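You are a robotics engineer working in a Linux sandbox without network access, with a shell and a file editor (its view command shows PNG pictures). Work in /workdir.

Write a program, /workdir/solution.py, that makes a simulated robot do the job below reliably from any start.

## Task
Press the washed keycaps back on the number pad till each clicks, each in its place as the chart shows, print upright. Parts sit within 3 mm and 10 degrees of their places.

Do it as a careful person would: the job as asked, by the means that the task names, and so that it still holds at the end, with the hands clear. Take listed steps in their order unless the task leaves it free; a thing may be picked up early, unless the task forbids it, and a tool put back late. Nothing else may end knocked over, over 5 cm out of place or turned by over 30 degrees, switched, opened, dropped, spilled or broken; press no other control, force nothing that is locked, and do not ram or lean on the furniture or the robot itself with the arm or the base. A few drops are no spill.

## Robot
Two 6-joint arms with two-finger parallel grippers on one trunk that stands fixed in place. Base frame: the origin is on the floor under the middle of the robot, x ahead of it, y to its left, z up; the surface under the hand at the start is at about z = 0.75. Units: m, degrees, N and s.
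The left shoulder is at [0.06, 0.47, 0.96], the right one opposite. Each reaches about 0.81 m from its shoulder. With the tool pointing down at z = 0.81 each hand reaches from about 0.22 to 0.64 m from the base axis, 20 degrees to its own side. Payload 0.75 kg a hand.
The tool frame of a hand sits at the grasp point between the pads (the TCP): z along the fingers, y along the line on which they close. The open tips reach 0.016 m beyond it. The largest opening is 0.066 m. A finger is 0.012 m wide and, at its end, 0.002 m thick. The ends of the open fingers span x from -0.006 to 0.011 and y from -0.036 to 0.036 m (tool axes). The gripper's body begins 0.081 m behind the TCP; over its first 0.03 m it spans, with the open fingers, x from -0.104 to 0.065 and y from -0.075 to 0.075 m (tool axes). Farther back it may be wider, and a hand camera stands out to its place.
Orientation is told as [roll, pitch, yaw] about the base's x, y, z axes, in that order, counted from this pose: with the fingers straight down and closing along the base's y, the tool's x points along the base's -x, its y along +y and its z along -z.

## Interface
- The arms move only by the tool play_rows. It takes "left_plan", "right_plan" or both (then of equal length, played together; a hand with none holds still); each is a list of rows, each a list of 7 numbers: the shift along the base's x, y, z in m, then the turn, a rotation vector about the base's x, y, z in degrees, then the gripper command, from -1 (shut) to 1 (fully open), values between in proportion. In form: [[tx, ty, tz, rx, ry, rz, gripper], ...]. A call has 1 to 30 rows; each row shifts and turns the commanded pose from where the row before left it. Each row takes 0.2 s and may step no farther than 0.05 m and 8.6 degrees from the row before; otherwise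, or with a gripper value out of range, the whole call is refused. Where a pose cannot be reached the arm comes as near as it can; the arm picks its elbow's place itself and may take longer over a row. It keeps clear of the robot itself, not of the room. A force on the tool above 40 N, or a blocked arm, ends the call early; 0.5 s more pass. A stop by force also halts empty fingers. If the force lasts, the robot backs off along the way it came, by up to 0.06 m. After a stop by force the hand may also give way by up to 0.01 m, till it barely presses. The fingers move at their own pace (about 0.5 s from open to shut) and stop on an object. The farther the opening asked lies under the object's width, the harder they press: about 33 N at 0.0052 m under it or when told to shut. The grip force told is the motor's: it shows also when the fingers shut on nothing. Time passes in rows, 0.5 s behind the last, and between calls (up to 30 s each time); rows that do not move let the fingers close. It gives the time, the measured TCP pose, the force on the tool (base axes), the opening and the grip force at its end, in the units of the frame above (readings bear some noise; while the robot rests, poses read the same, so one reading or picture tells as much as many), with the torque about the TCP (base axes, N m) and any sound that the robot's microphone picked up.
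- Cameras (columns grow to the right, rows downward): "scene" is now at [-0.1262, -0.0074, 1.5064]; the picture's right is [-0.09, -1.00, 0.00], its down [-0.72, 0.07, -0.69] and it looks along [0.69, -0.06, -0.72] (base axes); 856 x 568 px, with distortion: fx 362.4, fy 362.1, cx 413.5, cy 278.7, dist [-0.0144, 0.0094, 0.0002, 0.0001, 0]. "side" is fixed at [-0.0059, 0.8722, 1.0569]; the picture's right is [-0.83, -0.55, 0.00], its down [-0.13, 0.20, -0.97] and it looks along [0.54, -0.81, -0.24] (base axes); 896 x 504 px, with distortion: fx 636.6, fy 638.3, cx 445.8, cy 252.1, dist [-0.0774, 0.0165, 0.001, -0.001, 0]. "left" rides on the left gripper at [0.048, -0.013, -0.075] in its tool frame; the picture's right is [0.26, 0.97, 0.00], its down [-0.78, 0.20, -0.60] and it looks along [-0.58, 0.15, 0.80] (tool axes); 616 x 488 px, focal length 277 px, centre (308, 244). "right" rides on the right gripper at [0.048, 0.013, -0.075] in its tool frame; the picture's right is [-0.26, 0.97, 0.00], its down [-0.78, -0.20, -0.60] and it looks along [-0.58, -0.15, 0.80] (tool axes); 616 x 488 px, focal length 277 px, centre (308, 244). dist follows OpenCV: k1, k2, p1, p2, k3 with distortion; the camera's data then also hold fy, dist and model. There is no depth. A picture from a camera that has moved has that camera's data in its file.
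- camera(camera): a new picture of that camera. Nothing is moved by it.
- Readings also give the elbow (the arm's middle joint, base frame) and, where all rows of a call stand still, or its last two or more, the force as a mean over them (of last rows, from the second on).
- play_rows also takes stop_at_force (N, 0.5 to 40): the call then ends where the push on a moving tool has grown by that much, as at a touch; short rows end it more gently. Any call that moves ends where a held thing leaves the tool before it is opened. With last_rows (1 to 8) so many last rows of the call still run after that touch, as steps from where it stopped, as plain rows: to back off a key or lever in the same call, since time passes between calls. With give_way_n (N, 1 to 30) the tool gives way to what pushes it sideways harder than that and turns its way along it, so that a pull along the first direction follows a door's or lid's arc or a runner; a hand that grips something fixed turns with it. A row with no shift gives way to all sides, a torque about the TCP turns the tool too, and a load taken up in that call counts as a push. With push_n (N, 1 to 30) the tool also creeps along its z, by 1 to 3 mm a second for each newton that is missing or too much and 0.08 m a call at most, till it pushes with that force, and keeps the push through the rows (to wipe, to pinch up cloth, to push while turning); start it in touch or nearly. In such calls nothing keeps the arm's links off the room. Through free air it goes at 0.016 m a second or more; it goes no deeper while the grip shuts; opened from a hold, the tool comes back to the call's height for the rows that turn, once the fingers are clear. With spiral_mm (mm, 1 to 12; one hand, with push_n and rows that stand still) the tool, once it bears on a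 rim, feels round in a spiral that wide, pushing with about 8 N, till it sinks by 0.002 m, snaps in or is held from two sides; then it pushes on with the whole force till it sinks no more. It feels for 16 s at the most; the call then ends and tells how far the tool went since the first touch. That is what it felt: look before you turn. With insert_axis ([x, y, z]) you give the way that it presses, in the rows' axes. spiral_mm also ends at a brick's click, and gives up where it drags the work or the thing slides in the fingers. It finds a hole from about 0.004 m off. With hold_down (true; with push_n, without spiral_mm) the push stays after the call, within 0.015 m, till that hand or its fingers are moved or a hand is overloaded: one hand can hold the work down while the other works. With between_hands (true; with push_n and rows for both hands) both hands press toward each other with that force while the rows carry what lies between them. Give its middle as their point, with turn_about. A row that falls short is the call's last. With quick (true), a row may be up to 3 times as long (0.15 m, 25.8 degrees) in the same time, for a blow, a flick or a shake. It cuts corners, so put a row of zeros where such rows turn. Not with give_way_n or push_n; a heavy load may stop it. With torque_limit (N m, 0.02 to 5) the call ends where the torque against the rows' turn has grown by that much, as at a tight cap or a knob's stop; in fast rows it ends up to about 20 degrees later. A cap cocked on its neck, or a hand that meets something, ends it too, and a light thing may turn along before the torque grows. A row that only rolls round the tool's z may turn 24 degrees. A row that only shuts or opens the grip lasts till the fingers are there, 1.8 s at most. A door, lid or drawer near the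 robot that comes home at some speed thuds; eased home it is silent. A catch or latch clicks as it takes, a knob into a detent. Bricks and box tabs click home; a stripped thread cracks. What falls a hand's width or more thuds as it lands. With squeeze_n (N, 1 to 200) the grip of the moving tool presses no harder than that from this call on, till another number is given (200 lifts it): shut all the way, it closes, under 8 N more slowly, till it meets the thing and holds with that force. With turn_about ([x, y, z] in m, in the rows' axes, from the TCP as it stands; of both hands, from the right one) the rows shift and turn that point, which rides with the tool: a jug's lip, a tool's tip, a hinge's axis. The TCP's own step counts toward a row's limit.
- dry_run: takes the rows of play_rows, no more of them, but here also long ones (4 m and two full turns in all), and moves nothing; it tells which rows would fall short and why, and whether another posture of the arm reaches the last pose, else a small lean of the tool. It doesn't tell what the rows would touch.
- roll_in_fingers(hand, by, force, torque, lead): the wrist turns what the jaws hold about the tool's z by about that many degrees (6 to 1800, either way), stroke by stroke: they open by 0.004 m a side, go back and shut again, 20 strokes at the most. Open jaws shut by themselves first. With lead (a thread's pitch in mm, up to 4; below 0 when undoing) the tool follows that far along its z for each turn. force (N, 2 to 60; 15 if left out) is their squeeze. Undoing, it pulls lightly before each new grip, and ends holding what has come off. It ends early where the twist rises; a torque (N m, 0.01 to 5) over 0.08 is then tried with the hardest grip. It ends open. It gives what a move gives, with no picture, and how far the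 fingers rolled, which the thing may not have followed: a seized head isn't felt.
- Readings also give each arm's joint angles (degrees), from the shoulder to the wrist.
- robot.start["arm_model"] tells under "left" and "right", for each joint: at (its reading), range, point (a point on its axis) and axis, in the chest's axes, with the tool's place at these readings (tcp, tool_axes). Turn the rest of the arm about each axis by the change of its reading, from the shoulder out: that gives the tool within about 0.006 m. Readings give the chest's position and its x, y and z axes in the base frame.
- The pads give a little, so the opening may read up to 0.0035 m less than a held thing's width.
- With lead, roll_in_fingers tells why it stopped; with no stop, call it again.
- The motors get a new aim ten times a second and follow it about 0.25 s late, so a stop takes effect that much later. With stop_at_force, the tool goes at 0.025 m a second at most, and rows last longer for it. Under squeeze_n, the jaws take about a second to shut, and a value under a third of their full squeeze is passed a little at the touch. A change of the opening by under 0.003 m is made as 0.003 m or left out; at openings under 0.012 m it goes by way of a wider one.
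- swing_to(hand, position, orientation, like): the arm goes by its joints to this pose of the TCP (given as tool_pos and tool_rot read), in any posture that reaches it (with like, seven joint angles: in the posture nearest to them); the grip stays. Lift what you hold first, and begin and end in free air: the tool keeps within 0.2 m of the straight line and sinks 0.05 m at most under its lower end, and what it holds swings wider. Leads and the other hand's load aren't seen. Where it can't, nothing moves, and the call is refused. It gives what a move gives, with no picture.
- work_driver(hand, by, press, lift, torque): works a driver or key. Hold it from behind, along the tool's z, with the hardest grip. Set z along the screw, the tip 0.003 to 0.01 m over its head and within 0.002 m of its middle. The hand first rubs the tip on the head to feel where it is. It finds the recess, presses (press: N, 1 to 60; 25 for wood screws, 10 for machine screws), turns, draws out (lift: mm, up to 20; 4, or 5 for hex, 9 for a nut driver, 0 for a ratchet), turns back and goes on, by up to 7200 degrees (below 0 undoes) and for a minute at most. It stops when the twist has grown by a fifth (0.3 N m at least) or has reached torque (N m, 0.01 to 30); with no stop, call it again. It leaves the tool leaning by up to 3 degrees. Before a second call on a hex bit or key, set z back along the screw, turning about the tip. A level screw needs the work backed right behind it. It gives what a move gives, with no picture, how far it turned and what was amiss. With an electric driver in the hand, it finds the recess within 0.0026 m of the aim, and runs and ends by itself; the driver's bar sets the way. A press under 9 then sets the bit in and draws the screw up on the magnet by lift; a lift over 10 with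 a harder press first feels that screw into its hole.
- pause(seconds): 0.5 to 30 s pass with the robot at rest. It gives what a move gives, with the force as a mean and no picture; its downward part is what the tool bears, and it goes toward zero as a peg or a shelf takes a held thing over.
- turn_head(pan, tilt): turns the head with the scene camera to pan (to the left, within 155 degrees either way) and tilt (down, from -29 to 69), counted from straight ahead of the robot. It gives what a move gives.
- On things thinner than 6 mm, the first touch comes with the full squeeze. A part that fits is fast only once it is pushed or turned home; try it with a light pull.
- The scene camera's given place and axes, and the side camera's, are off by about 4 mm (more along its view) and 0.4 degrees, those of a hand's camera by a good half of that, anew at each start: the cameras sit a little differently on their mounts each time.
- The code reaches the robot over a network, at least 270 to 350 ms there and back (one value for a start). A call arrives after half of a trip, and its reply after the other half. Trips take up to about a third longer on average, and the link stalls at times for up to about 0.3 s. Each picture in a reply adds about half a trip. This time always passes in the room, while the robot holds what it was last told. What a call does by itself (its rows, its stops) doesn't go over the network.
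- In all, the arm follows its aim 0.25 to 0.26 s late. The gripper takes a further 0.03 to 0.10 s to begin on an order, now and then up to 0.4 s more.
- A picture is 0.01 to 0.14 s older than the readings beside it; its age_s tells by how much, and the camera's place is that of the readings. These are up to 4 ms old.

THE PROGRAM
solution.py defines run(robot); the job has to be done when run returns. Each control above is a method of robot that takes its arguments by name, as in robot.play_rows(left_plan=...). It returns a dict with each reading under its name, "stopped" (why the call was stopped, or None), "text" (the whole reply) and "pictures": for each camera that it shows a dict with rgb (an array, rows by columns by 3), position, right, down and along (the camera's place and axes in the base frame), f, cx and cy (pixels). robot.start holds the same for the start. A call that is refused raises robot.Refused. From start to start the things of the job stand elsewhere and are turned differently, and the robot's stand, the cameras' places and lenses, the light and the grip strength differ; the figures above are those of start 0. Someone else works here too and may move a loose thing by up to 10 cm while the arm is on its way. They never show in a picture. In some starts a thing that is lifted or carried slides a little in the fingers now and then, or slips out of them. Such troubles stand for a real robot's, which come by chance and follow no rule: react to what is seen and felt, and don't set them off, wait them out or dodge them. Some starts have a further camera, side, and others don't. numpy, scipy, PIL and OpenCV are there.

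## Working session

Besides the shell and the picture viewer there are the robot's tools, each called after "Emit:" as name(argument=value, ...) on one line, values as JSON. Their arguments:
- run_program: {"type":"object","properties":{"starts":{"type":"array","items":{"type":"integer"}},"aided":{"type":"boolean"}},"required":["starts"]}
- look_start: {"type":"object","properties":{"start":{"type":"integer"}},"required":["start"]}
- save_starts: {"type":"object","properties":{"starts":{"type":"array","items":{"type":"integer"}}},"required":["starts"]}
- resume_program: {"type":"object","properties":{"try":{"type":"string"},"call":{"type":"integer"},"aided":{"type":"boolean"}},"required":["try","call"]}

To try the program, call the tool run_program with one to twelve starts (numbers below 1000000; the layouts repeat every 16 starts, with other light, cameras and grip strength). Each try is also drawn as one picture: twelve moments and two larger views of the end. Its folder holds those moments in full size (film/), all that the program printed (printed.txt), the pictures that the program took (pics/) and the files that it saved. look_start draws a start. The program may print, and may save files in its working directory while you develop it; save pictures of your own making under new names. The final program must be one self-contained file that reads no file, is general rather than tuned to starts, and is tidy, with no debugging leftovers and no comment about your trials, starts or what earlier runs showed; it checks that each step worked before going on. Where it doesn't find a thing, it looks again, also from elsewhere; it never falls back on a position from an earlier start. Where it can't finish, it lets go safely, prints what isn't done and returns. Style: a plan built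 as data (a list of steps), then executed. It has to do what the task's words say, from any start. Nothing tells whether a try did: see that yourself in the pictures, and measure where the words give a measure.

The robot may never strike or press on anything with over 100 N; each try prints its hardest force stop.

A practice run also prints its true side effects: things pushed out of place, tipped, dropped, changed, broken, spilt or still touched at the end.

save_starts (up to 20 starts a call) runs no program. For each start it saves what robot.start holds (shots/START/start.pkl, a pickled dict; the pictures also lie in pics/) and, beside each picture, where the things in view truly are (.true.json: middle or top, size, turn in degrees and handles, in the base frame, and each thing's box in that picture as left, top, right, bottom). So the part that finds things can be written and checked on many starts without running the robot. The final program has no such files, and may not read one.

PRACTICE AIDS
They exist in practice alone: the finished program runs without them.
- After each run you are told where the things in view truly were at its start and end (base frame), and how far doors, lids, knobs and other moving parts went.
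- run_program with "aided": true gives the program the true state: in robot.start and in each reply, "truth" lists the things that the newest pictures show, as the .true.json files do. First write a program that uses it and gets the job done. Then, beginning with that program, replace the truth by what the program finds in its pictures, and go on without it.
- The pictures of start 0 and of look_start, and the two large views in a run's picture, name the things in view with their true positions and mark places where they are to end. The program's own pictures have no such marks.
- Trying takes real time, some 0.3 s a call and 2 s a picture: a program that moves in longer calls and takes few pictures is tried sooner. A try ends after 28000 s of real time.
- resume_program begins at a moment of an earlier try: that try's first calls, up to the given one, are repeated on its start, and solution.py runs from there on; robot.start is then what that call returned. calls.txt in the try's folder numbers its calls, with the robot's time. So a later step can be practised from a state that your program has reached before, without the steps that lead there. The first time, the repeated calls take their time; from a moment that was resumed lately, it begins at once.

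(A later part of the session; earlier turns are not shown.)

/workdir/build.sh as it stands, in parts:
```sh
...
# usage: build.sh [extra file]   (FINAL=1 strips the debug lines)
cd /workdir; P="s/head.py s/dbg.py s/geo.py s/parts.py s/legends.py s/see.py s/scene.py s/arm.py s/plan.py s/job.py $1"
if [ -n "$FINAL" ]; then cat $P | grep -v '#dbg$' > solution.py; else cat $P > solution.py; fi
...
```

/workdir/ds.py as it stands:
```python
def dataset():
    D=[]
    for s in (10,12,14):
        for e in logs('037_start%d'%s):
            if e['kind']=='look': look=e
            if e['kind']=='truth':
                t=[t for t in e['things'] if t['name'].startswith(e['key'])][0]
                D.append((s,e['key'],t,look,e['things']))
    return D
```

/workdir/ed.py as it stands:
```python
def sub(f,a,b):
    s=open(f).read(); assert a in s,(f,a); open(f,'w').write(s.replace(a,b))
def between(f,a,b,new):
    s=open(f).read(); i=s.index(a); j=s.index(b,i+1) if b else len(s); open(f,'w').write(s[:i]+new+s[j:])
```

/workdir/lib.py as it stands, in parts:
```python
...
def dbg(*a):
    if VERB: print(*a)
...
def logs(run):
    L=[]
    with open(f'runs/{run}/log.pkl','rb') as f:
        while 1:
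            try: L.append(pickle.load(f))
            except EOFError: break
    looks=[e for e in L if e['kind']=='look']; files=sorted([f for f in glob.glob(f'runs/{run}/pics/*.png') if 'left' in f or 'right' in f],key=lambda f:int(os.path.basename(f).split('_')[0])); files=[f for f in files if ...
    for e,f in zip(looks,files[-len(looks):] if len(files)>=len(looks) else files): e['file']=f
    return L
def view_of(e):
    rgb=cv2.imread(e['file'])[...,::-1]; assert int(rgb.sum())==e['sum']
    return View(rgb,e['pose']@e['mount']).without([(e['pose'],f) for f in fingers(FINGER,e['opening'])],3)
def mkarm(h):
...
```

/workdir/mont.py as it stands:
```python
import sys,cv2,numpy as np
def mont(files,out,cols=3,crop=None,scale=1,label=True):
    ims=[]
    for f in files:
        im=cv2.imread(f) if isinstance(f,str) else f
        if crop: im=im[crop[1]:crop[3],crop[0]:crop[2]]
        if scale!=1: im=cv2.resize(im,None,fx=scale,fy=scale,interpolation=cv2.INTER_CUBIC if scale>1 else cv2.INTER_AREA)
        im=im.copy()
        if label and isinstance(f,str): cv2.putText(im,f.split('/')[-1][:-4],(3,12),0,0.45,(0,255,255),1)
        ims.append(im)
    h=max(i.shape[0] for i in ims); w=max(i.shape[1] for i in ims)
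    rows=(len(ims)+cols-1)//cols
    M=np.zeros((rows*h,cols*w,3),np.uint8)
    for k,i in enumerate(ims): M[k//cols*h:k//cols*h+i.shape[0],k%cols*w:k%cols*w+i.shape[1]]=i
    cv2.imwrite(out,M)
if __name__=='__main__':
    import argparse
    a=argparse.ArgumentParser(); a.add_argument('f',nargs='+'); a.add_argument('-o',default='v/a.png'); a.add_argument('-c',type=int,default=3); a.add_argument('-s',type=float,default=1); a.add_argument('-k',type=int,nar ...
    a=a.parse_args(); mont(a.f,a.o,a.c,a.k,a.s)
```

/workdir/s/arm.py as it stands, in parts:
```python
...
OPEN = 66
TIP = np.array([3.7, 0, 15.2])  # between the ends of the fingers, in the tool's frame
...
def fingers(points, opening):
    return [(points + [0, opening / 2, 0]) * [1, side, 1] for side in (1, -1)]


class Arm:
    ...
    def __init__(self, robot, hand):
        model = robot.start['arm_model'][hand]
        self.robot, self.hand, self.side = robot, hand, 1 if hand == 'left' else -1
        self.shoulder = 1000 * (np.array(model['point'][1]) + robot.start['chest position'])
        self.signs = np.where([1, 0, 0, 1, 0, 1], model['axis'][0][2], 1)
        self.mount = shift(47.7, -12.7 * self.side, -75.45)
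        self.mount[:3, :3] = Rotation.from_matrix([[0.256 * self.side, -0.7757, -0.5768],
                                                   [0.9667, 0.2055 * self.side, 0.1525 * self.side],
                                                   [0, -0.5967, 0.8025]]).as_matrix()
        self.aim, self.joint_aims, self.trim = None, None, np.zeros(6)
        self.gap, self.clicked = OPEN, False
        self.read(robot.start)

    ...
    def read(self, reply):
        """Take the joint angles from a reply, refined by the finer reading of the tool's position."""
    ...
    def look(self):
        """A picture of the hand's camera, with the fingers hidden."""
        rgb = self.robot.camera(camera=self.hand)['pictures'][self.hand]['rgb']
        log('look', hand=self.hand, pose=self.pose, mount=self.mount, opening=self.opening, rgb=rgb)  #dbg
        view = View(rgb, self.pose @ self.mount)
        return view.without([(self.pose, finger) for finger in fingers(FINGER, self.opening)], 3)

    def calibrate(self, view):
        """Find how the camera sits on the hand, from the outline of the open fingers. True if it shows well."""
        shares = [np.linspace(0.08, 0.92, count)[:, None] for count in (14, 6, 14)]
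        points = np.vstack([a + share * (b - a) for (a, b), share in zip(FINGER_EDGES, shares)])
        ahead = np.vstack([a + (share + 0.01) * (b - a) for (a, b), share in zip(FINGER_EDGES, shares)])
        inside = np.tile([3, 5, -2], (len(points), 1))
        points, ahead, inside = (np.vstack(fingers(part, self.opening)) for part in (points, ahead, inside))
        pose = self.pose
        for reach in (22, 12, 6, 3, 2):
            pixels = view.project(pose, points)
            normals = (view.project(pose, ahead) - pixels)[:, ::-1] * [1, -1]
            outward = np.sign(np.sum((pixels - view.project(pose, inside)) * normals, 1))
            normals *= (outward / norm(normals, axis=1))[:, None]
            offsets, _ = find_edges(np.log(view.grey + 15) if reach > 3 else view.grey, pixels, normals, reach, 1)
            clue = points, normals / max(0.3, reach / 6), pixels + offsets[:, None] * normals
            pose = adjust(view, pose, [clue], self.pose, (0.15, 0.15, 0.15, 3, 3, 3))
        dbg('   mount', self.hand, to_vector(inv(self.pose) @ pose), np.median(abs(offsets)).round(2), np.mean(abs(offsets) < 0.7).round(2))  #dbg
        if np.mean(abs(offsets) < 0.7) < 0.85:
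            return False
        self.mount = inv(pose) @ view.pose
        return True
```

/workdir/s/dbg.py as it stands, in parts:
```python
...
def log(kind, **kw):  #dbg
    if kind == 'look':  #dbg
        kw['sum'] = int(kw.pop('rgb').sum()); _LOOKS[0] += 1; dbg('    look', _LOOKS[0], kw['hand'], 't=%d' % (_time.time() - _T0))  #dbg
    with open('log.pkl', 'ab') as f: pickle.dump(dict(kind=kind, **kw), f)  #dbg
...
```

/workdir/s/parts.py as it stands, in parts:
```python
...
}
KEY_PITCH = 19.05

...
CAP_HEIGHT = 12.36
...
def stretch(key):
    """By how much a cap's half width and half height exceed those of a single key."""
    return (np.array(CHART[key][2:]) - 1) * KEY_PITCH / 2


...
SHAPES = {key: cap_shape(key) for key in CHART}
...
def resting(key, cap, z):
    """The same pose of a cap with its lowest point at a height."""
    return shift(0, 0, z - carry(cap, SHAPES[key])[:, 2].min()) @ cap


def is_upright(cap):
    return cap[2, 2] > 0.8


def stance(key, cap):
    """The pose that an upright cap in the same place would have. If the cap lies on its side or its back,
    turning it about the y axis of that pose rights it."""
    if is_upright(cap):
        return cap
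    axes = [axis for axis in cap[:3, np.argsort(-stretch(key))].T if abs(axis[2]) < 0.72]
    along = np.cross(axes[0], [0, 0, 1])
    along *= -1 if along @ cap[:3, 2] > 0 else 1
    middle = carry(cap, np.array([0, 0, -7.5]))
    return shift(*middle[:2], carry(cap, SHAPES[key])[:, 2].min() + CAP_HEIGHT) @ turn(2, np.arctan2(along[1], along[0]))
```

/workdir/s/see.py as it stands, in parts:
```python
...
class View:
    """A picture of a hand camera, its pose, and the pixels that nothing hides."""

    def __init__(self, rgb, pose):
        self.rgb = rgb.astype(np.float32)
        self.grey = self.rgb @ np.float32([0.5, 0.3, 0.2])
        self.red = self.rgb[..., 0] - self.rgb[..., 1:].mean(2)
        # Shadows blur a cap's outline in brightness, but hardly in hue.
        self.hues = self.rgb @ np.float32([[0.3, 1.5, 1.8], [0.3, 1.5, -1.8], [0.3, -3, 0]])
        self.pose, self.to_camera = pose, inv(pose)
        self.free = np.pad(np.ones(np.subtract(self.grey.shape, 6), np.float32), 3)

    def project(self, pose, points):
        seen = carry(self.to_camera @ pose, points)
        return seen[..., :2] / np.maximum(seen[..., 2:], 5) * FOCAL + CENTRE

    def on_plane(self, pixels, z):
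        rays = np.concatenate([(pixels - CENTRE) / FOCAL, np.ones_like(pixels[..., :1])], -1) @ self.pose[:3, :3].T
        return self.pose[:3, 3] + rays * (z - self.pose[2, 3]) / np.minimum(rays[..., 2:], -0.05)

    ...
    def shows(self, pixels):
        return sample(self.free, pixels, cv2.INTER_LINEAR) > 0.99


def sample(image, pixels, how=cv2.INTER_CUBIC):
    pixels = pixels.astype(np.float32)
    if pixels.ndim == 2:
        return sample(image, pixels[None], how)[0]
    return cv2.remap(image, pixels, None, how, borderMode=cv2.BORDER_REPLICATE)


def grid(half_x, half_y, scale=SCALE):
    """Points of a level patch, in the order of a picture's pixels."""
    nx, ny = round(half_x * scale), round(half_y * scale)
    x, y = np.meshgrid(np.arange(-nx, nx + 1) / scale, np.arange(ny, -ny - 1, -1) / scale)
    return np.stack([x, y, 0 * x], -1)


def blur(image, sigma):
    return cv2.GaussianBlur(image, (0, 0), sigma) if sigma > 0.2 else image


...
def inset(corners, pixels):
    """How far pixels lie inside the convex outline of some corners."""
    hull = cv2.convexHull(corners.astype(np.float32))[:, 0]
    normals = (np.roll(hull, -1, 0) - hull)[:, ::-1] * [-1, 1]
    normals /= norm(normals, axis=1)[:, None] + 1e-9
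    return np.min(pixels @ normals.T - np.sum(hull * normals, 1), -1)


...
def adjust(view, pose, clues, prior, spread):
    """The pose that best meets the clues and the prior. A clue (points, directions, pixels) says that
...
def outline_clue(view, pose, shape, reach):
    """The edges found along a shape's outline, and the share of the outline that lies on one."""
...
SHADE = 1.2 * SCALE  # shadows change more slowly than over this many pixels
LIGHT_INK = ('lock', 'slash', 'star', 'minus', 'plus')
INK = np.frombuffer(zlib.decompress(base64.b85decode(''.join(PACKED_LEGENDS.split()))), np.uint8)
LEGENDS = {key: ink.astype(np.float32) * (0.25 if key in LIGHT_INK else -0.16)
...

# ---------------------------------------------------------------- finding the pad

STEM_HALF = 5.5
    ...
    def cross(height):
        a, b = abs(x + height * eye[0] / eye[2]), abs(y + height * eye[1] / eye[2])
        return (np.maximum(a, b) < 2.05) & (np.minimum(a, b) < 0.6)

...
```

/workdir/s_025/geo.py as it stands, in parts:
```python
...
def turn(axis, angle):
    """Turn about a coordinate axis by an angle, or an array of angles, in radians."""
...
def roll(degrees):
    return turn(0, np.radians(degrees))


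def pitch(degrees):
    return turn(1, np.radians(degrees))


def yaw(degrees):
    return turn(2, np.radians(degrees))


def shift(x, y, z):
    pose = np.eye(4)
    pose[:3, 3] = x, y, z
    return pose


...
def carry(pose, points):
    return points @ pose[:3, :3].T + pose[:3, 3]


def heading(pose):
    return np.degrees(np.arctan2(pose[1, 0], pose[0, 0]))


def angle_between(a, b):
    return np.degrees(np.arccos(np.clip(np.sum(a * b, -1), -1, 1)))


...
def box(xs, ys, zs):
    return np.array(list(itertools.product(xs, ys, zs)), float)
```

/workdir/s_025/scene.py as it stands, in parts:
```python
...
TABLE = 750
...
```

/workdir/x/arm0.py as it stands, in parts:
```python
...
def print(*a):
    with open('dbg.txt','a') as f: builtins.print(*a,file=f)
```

View /workdir/v/a.png

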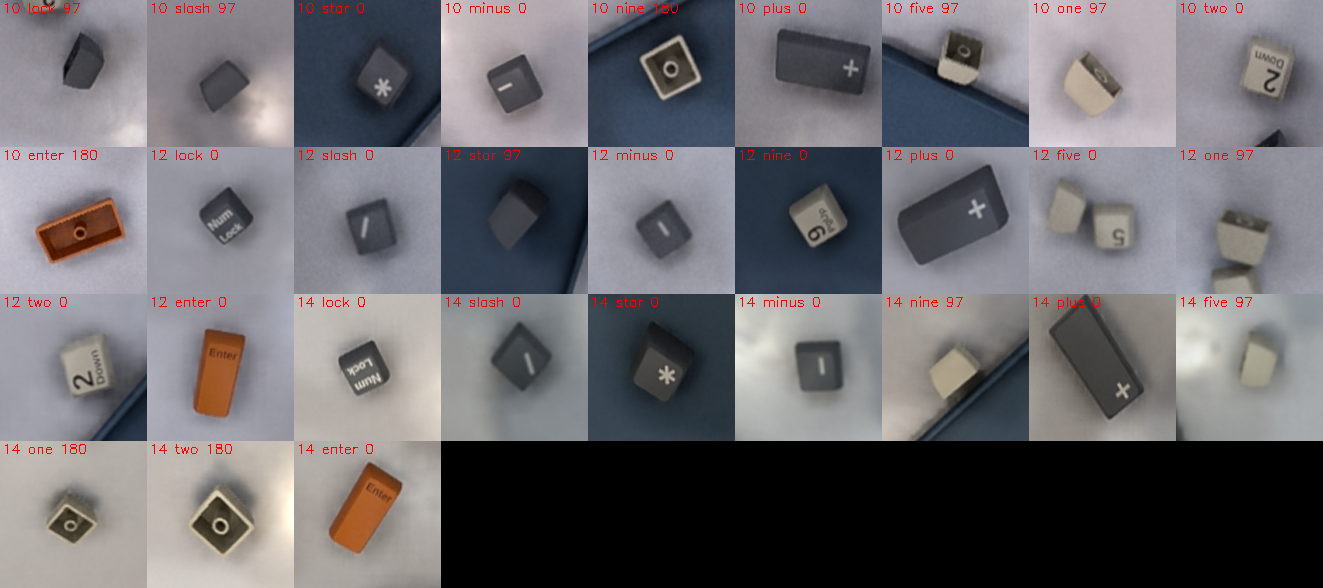

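```bash
cd /workdir && grep -B3 "out of the" runs/037_start10/dbg.txt | cut -c1-110 | head -12; python - <<'EOF'
exec(open('lib.py').read()); exec(open('ds.py').read())
white={}
for s in (10,12,14):
    for e in [e for e in logs('037_start%d'%s) if e['kind']=='look'][:2]:
        v=view_of(e); px=v.rgb[(v.free>0)]; g=px.mean(1); w=np.median(px[g>np.percentile(g,50)],0); white[s,e['hand']]=w; print(s,e['hand'],w)
ims=[]
for s,key,t,look,_ in dataset():
    if t['tilt']==0 and key!='star': continue
    v=view_of(look); c=v.project(np.eye(4),1000*np.array(t['centre']))
    l=np.log(blur(v.rgb/white[s,look['hand']],0.7)+0.04); W=l[...,0]*0.5+l[...,1]*0.5-l[...,2]; L=l.mean(2)
    crop=lambda a: cv2.resize(cv2.getRectSubPix(np.ascontiguousarray(a).astype(np.uint8),(105,105),tuple(map(float,c))),None,fx=1.3,fy=1.3)
    i,j=int(c[1]),int(c[0])
    print(s,key,'cap W %.2f L %.2f'%(np.median(W[i-5:i+5,j-5:j+5]),np.median(L[i-5:i+5,j-5:j+5])),'around W',np.percentile(W[i-45:i+45,j-45:j+45],[5,30,70]),'L',np.percentile(L[i-45:i+45,j-45:j+45],[25,50,90]))
    g=lambda a: cv2.cvtColor(crop(np.clip(a,0,255)),cv2.COLOR_GRAY2BGR)
    ims.append(np.hstack([crop(v.rgb[...,::-1]),g(128+W*400),g(220+L*130)]))
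mont(ims,'v/a.png',3)
EOF
```

```text
      grasp error [-0.88 -0.26 -0.3 ] [-0.54 -0.78  0.22]
    look 17 left t=162
      held plus match 0.94 share 1.00 [ 5.6   2.09  0.02  0.43 -2.32 -2.56] opening 36.0 tip [-1.11  0.25 -6.2
TROUBLE a pose is out of the left arm's reach
--
      grasp error [-0.03 -0.11 -0.  ] [-0.11  0.02 -0.03]
    look 36 right t=406
      held minus match 0.96 share 1.00 [ 0.45 -0.03  0.29 -0.98 -0.93 -0.45] opening 17.3 tip [ 0.15  5.16 -7.
TROUBLE a pose is out of the right arm's reach
--
      grasp error [ 0.   -0.11 -0.78] [-0.46 -0.01  0.64]
    look 49 right t=583
10 left [174. 172. 183.]
10 right [177. 168. 174.]
12 left [170. 171. 183.]
12 right [162. 164. 176.]
14 left [178. 173. 167.]
14 right [176. 180. 180.]
10 lock cap W -0.01 L -0.82 around W [-0.03  0.01  0.02] L [-0.29 -0.14 -0.01]
10 slash cap W -0.07 L -0.80 around W [-0.06 -0.03 -0.02] L [-0.31 -0.22  0.05]
10 star cap W -0.04 L -0.81 around W [-0.3  -0.27 -0.25] L [-1.16 -1.   -0.88]
10 nine cap W 0.20 L -0.94 around W [-0.32 -0.28 -0.25] L [-1.1  -0.91 -0.49]
10 five cap W 0.16 L -0.05 around W [-0.34 -0.31  0.01] L [-0.85 -0.8   0.  ]
10 one cap W 0.13 L -0.42 around W [-0.01 -0.01  0.  ] L [0.01 0.07 0.14]
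10 enter cap W 0.74 L -0.68 around W [-0.01 -0.    0.01] L [-0.3   0.01  0.12]
12 star cap W -0.04 L -0.83 around W [-0.36 -0.29 -0.27] L [-1.32 -1.04 -0.93]
12 one cap W 0.15 L -0.58 around W [-0.01  0.    0.02] L [-0.2  -0.13 -0.05]
14 star cap W -0.01 L -0.79 around W [-0.3  -0.27 -0.25] L [-1.17 -1.06 -0.84]
14 nine cap W 0.13 L -0.06 around W [-0.29 -0.03  0.01] L [-0.83 -0.19 -0.03]
14 five cap W 0.14 L -0.09 around W [-0.03  0.    0.04] L [-0.12 -0.07  0.13]
14 one cap W 0.25 L -0.93 around W [-0.    0.    0.01] L [-0.01  0.03  0.08]
14 two cap W 0.26 L -0.89 around W [-0.02  0.01  0.05] L [-0.06  0.08  0.18]
```

View /workdir/v/a.png

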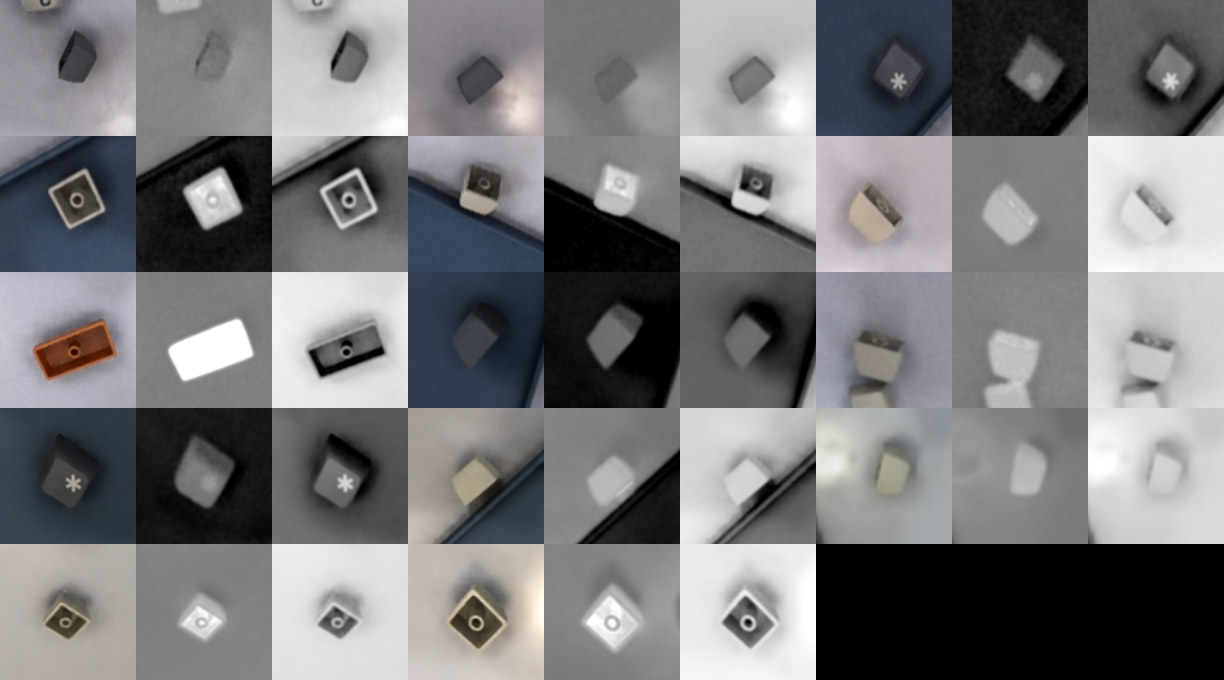

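```bash
cd /workdir && cat > /tmp/e.py <<'EOF'
from ed import *
f='s/see.py'
sub(f,'''    """A picture of a hand camera, its pose, and the pixels that nothing hides."""

    def __init__(self, rgb, pose):
        self.rgb = rgb.astype(np.float32)
''','''    """A picture of a hand camera, its pose, the table's colour in it, and the pixels that nothing hides."""

    def __init__(self, rgb, pose, white):
        self.rgb, self.white = rgb.astype(np.float32), white
''')
sub(f,'''# ---------------------------------------------------------------- finding the pad
''','''# ---------------------------------------------------------------- finding caps that have tumbled

def likeness(view, key):
    """How much each pixel has a cap's colour, from 0 to 1. Shadows hardly change how warm a colour is."""
    logs = np.log(blur(view.rgb / view.white, 0.7) + 0.04)
    warmth, light = logs @ [0.5, 0.5, -1], logs.mean(2)
    if key in GREY_CAPS:
        tests = (-light - 0.4) / 0.25, (warmth + 0.23) / 0.12, (0.12 - warmth) / 0.05
    elif key == 'enter':
        tests = (warmth - 0.3) / 0.2,
    else:
        tests = (warmth - 0.03) / 0.09, (0.5 - warmth) / 0.1
    return (np.clip(np.min(tests, 0), 0, 1) * view.free).astype(np.float32)


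def blobs(view, key, point, radius):
    """Points of the table, within a radius of one, where something has a cap's colour and about its size."""
    points = grid(radius + 20, radius + 20, 0.5) + [*point, TABLE + 10]
    patch = sample(blur(likeness(view, key), 1), view.project(np.eye(4), points), cv2.INTER_LINEAR)
    standing_out = blur(patch, 2.5) - blur(patch, 9)
    peaks = (standing_out == cv2.dilate(standing_out, np.ones((9, 9)))) & (standing_out > 0.25)
    return sorted((peak for peak in points[peaks, :2] if norm(peak - point) < radius), key=lambda peak: norm(peak - point))


def silhouette(view, colour, pose, shape, reach):
    """How well a shape's outline parts a colour from the others, and its level shift, within reach pixels,
    by which it does so best."""
    corners = view.project(pose, shape)
    spans = [np.arange(low - 8 - reach, high + 8 + reach) for low, high in zip(corners.min(0), corners.max(0))]
    pixels = np.stack(np.meshgrid(*spans), -1)
    depth = inset(corners, pixels[reach:-reach, reach:-reach])
    inner, outer = (np.maximum(np.tanh(side * depth), 0) * np.exp(-abs(depth) / 3) for side in (1, -1))
    weights = (inner / inner.sum() - outer / outer.sum()).astype(np.float32)
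    _, score, _, best = cv2.minMaxLoc(cv2.matchTemplate(sample(colour, pixels, cv2.INTER_LINEAR), weights, cv2.TM_CCORR))
    middle = carry(pose, shape.mean(0))
    return score, shift(*view.on_plane(view.project(pose, shape.mean(0)) + best - reach, middle[2]) - middle)


def fit_lying(view, key, cap, spread):
    """Refine by its outline the pose of a cap that rests on a level face. Gives the pose and a score."""
    prior = frame = stance(key, cap)
    lie = inv(frame) @ cap
    shape = carry(lie, SHAPES[key])
    for reach in (4, 3, 3, 2, 1.5, 1.5):
        edges, share = outline_clue(view, frame, shape, reach)
        frame = adjust(view, frame, [edges], prior, (1.5, 1.5, 15, spread, spread, spread))
    return frame @ lie, share


def find_lying(view, key, point):
    """The pose of a cap near a point of the table, by its silhouette and whichever face it rests on, or None."""
    colour, hints, fits = likeness(view, key), [], []
    for lie, period in lies(key):
        poses = [resting(key, shift(*point, 0) @ yaw(angle) @ lie, TABLE + 3) for angle in range(0, period, 15)]
        scores, shifts = zip(*[silhouette(view, colour, pose, SHAPES[key], 16) for pose in poses])
        hints += [(scores[i], shifts[i] @ pose) for i, pose in enumerate(poses)
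                  if scores[i] >= max(scores[i - 1], scores[(i + 1) % len(poses)], 0.45)]
    for _, hint in sorted(hints, key=lambda hint: -hint[0])[:6]:
        pose, share = fit_lying(view, key, hint, 6)
        fits.append((silhouette(view, colour, pose, SHAPES[key], 1)[0], share, pose))
    fits.sort(key=lambda fit: -fit[0] - 0.3 * fit[1])
    dbg('      lying', key, *['| %.2f %.2f t%d h%d z%d' % (a, b, angle_between(p[:3, 2], np.eye(3)[2]), heading(stance(key, p)), carry(p, SHAPES[key])[:, 2].min()) for a, b, p in fits[:3]])  #dbg
    if fits and fits[0][0] > 0.6 and fits[0][1] > 0.55:
        return fits[0][2]


# ---------------------------------------------------------------- finding the pad
''')
s=open(f).read().replace("LIGHT_INK = ('lock', 'slash', 'star', 'minus', 'plus')\n",'').replace('LIGHT_INK','GREY_CAPS'); open(f,'w').write(s)
f='s/parts.py'
sub(f,'KEY_PITCH = 19.05',"GREY_CAPS = ('lock', 'slash', 'star', 'minus', 'plus')  # with white print; enter is orange, the others are cream\nKEY_PITCH = 19.05")
between(f,'def stance(',None,'''def lies(key):
    """The ways in which a cap can rest, around its middle, each with the turn after which it looks the same."""
    centred = shift(0, 0, CAP_HEIGHT / 2)
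    if not stretch(key).any():
        return [(centred, 90), (pitch(180) @ centred, 90), (pitch(97) @ centred, 360)]
    return [(centred, 180), (pitch(180) @ centred, 180), (pitch(97) @ centred, 360), (roll(97) @ centred, 360)]


def stance(key, cap):
    """The pose that an upright cap in the same place would have. If the cap lies on its side or its back,
    turning it about the y axis of that pose rights it."""
    if is_upright(cap):
        return cap
    across = min(cap[:3, :2].T, key=lambda axis: abs(axis[2]) + 0.1 * abs(axis[0]) - abs(axis @ cap[:3, :2] @ stretch(key)) / 40)
    along = np.cross(across, [0, 0, 1])
    along *= -1 if along @ (cap[:3, 2] - [0.3, 0, 0]) > 0 else 1
    middle = carry(cap, np.array([0, 0, -7]))
    return shift(*middle[:2], carry(cap, SHAPES[key])[:, 2].min() + CAP_HEIGHT + 1) @ turn(2, np.arctan2(along[1], along[0]))
''')
f='s/arm.py'
sub(f,'view = View(rgb, self.pose @ self.mount)','view = View(rgb, self.pose @ self.mount, self.white)')
sub(f,'        self.gap, self.clicked = OPEN, False\n','        self.gap, self.clicked, self.white = OPEN, False, None\n')
sub(f,'''        """Find how the camera sits on the hand, from the outline of the open fingers. True if it shows well."""
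''','''        """Over the bare table, take its colour and find how the camera sits on the hand, from the outline
        of the open fingers. True if that shows well."""
        self.white = np.median(view.rgb[view.free * view.grey > np.median(view.grey[view.free > 0])], 0)
''')
sub(f,"opening=self.opening, rgb=rgb)","opening=self.opening, rgb=rgb, white=self.white)")
sub('lib.py',"View(rgb,e['pose']@e['mount'])","View(rgb,e['pose']@e['mount'],e.get('white'))")
sub('lib.py',"    return L\n","""    white={}
    for e in looks:
        if e['hand'] not in white and 'file' in e:
            v=view_of(e); white[e['hand']]=np.median(v.rgb[v.free*v.grey>np.median(v.grey[v.free>0])],0)
        if e.get('white') is None: e['white']=white.get(e['hand'])
    return L
""")
EOF
python /tmp/e.py; cat > t18.py <<'EOF'
exec(open('lib.py').read()); exec(open('ds.py').read())
ims=[]; n=ok=0; extra=0
for s,key0,t0,look,things in dataset():
    v=view_of(look); tip=carry(look['pose'],TIP)
    for t in things[1:]:
        key=t['name'].split()[0]; c=1000*np.array(t['centre'])
        px=v.project(np.eye(4),c)
        if norm(c[:2]-tip[:2])>(60 if t['tilt']==0 and key!=key0 else 120) or not v.shows(px+box((-25,25),(-25,25),(0,))[:,:2]).all(): continue
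        B=blobs(v,key,tip[:2],140); b=min(B,key=lambda b:norm(b-c[:2]),default=None)
        if b is None or norm(b-c[:2])>25: print('NO BLOB',s,key0,key); continue
        out=[]; dbg=lambda *a: out.append(' '.join(map(str,a)))
        p=find_lying(v,key,b); n+=1
        tilt=None if p is None else angle_between(p[:3,2],np.eye(3)[2]); good=p is not None and abs(tilt-t['tilt'])<15; ok+=good
        if not good or t['tilt']: print(s,key0,'d%d'%norm(c[:2]-tip[:2]),'truth',t['tilt'],t['yaw'],'' if good else 'BAD',out[0].strip())
        if p is not None and (not good or t['tilt'] and key==key0):
            px=v.project(p,SHAPES[key].mean(0)); S=1.7
            im=cv2.resize(cv2.getRectSubPix(np.ascontiguousarray(v.rgb[...,::-1]).astype(np.uint8),(85,85),tuple(map(float,px))),None,fx=S,fy=S,interpolation=cv2.INTER_CUBIC)
            for ring,col in ((SHAPES[key][:16],(0,255,0)),(SHAPES[key][-16:],(0,0,255))):
                cv2.polylines(im,[np.round((v.project(p,ring)-px+42.5)*S-0.5).astype(np.int32)],True,col,1)
            cv2.putText(im,'%d %s %d'%(s,key,t['tilt']),(2,12),0,0.45,(255,0,0),1); ims.append(im)
print(ok,n); mont(ims,'v/a.png',8)
EOF
python t18.py
```

```text
10 lock d17 truth 97 -93.0  lying lock | 0.80 1.00 t94 h175 z744 | 0.73 0.57 t99 h-2 z758 | 0.64 0.57 t2 h15 z745
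10 slash d10 truth 97 169.0  lying slash | 0.70 1.00 t99 h-9 z744 | 0.60 0.51 t95 h144 z748 | 0.61 0.42 t1 h11 z743
10 star d27 truth 0 -86.0 BAD lying star | 0.82 0.65 t179 h4 z736 | 0.73 0.83 t2 h3 z738 | 0.68 0.60 t101 h-86 z750
10 nine d11 truth 180 2.0  lying nine | 0.93 1.00 t178 h0 z754 | 0.93 0.96 t0 h0 z761 | 0.87 0.79 t103 h178 z761
10 plus d21 truth 0 -58.0 BAD lying plus | 0.63 0.99 t176 h-60 z742 | 0.62 1.00 t1 h120 z748 | 0.61 0.87 t109 h120 z744
10 five d40 truth 97 90.0  lying five | 0.85 0.79 t98 h89 z742 | 0.82 0.72 t4 h1 z741 | 0.79 0.67 t92 h-85 z744
10 one d42 truth 97 40.0  lying one | 0.89 0.91 t95 h-139 z746 | 0.80 0.73 t0 h40 z731 | 0.82 0.62 t178 h40 z728
10 two d8 truth 97 -93.0  lying lock | 0.77 1.00 t94 h174 z745 | 0.68 0.75 t95 h-6 z766 | 0.70 0.42 t178 h0 z729
10 enter d22 truth 180 -161.0  lying enter | 0.96 0.71 t172 h15 z745 | 0.89 0.81 t97 h-165 z746 | 0.93 0.65 t9 h16 z751
12 star d23 truth 97 155.0  lying star | 0.82 1.00 t99 h61 z750 | 0.57 0.49 t95 h135 z734 | 0.57 0.27 t95 h-108 z742
12 nine d82 truth 97 155.0  lying star | 0.69 1.00 t98 h61 z754 | 0.60 0.41 t179 h41 z723 | 0.57 0.49 t96 h138 z736
12 five d38 truth 97 67.0  lying one | 0.84 0.89 t97 h-113 z743 | 0.71 0.61 t91 h68 z740 | 0.56 0.75 t97 h172 z737
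12 one d40 truth 97 67.0  lying one | 0.81 0.92 t97 h-112 z748 | 0.71 0.65 t2 h67 z737 | 0.67 0.64 t102 h147 z749
14 slash d12 truth 0 -84.0 BAD lying slash | 0.59 0.98 t178 h5 z740 | 0.59 0.98 t1 h5 z746 | 0.59 0.64 t104 h95 z753
14 nine d10 truth 97 179.0  lying nine | 0.79 1.00 t97 h0 z746 | 0.69 0.55 t102 h178 z750 | 0.64 0.65 t0 h0 z747
14 plus d56 truth 97 179.0  lying nine | 0.87 0.93 t96 h0 z748 | 0.72 0.53 t94 h155 z747 | 0.67 0.52 t1 h58 z749
14 plus d32 truth 0 -30.0 BAD lying plus | 0.60 1.00 t0 h150 z749 | 0.59 1.00 t175 h-29 z738 | 0.50 0.49 t98 h-119 z728
14 five d22 truth 97 161.0  lying five | 0.78 0.96 t95 h-108 z748 | 0.68 0.45 t4 h69 z716 | 0.64 0.60 t94 h72 z737
14 one d48 truth 180 22.0  lying one | 0.84 0.83 t179 h22 z741 | 0.80 0.78 t0 h22 z742 | 0.77 0.67 t93 h-62 z745
14 two d22 truth 180 -106.0  lying two | 0.70 0.93 t176 h-13 z740 | 0.44 0.73 t92 h77 z725 | 0.50 0.53 t97 h163 z735
34 38
```

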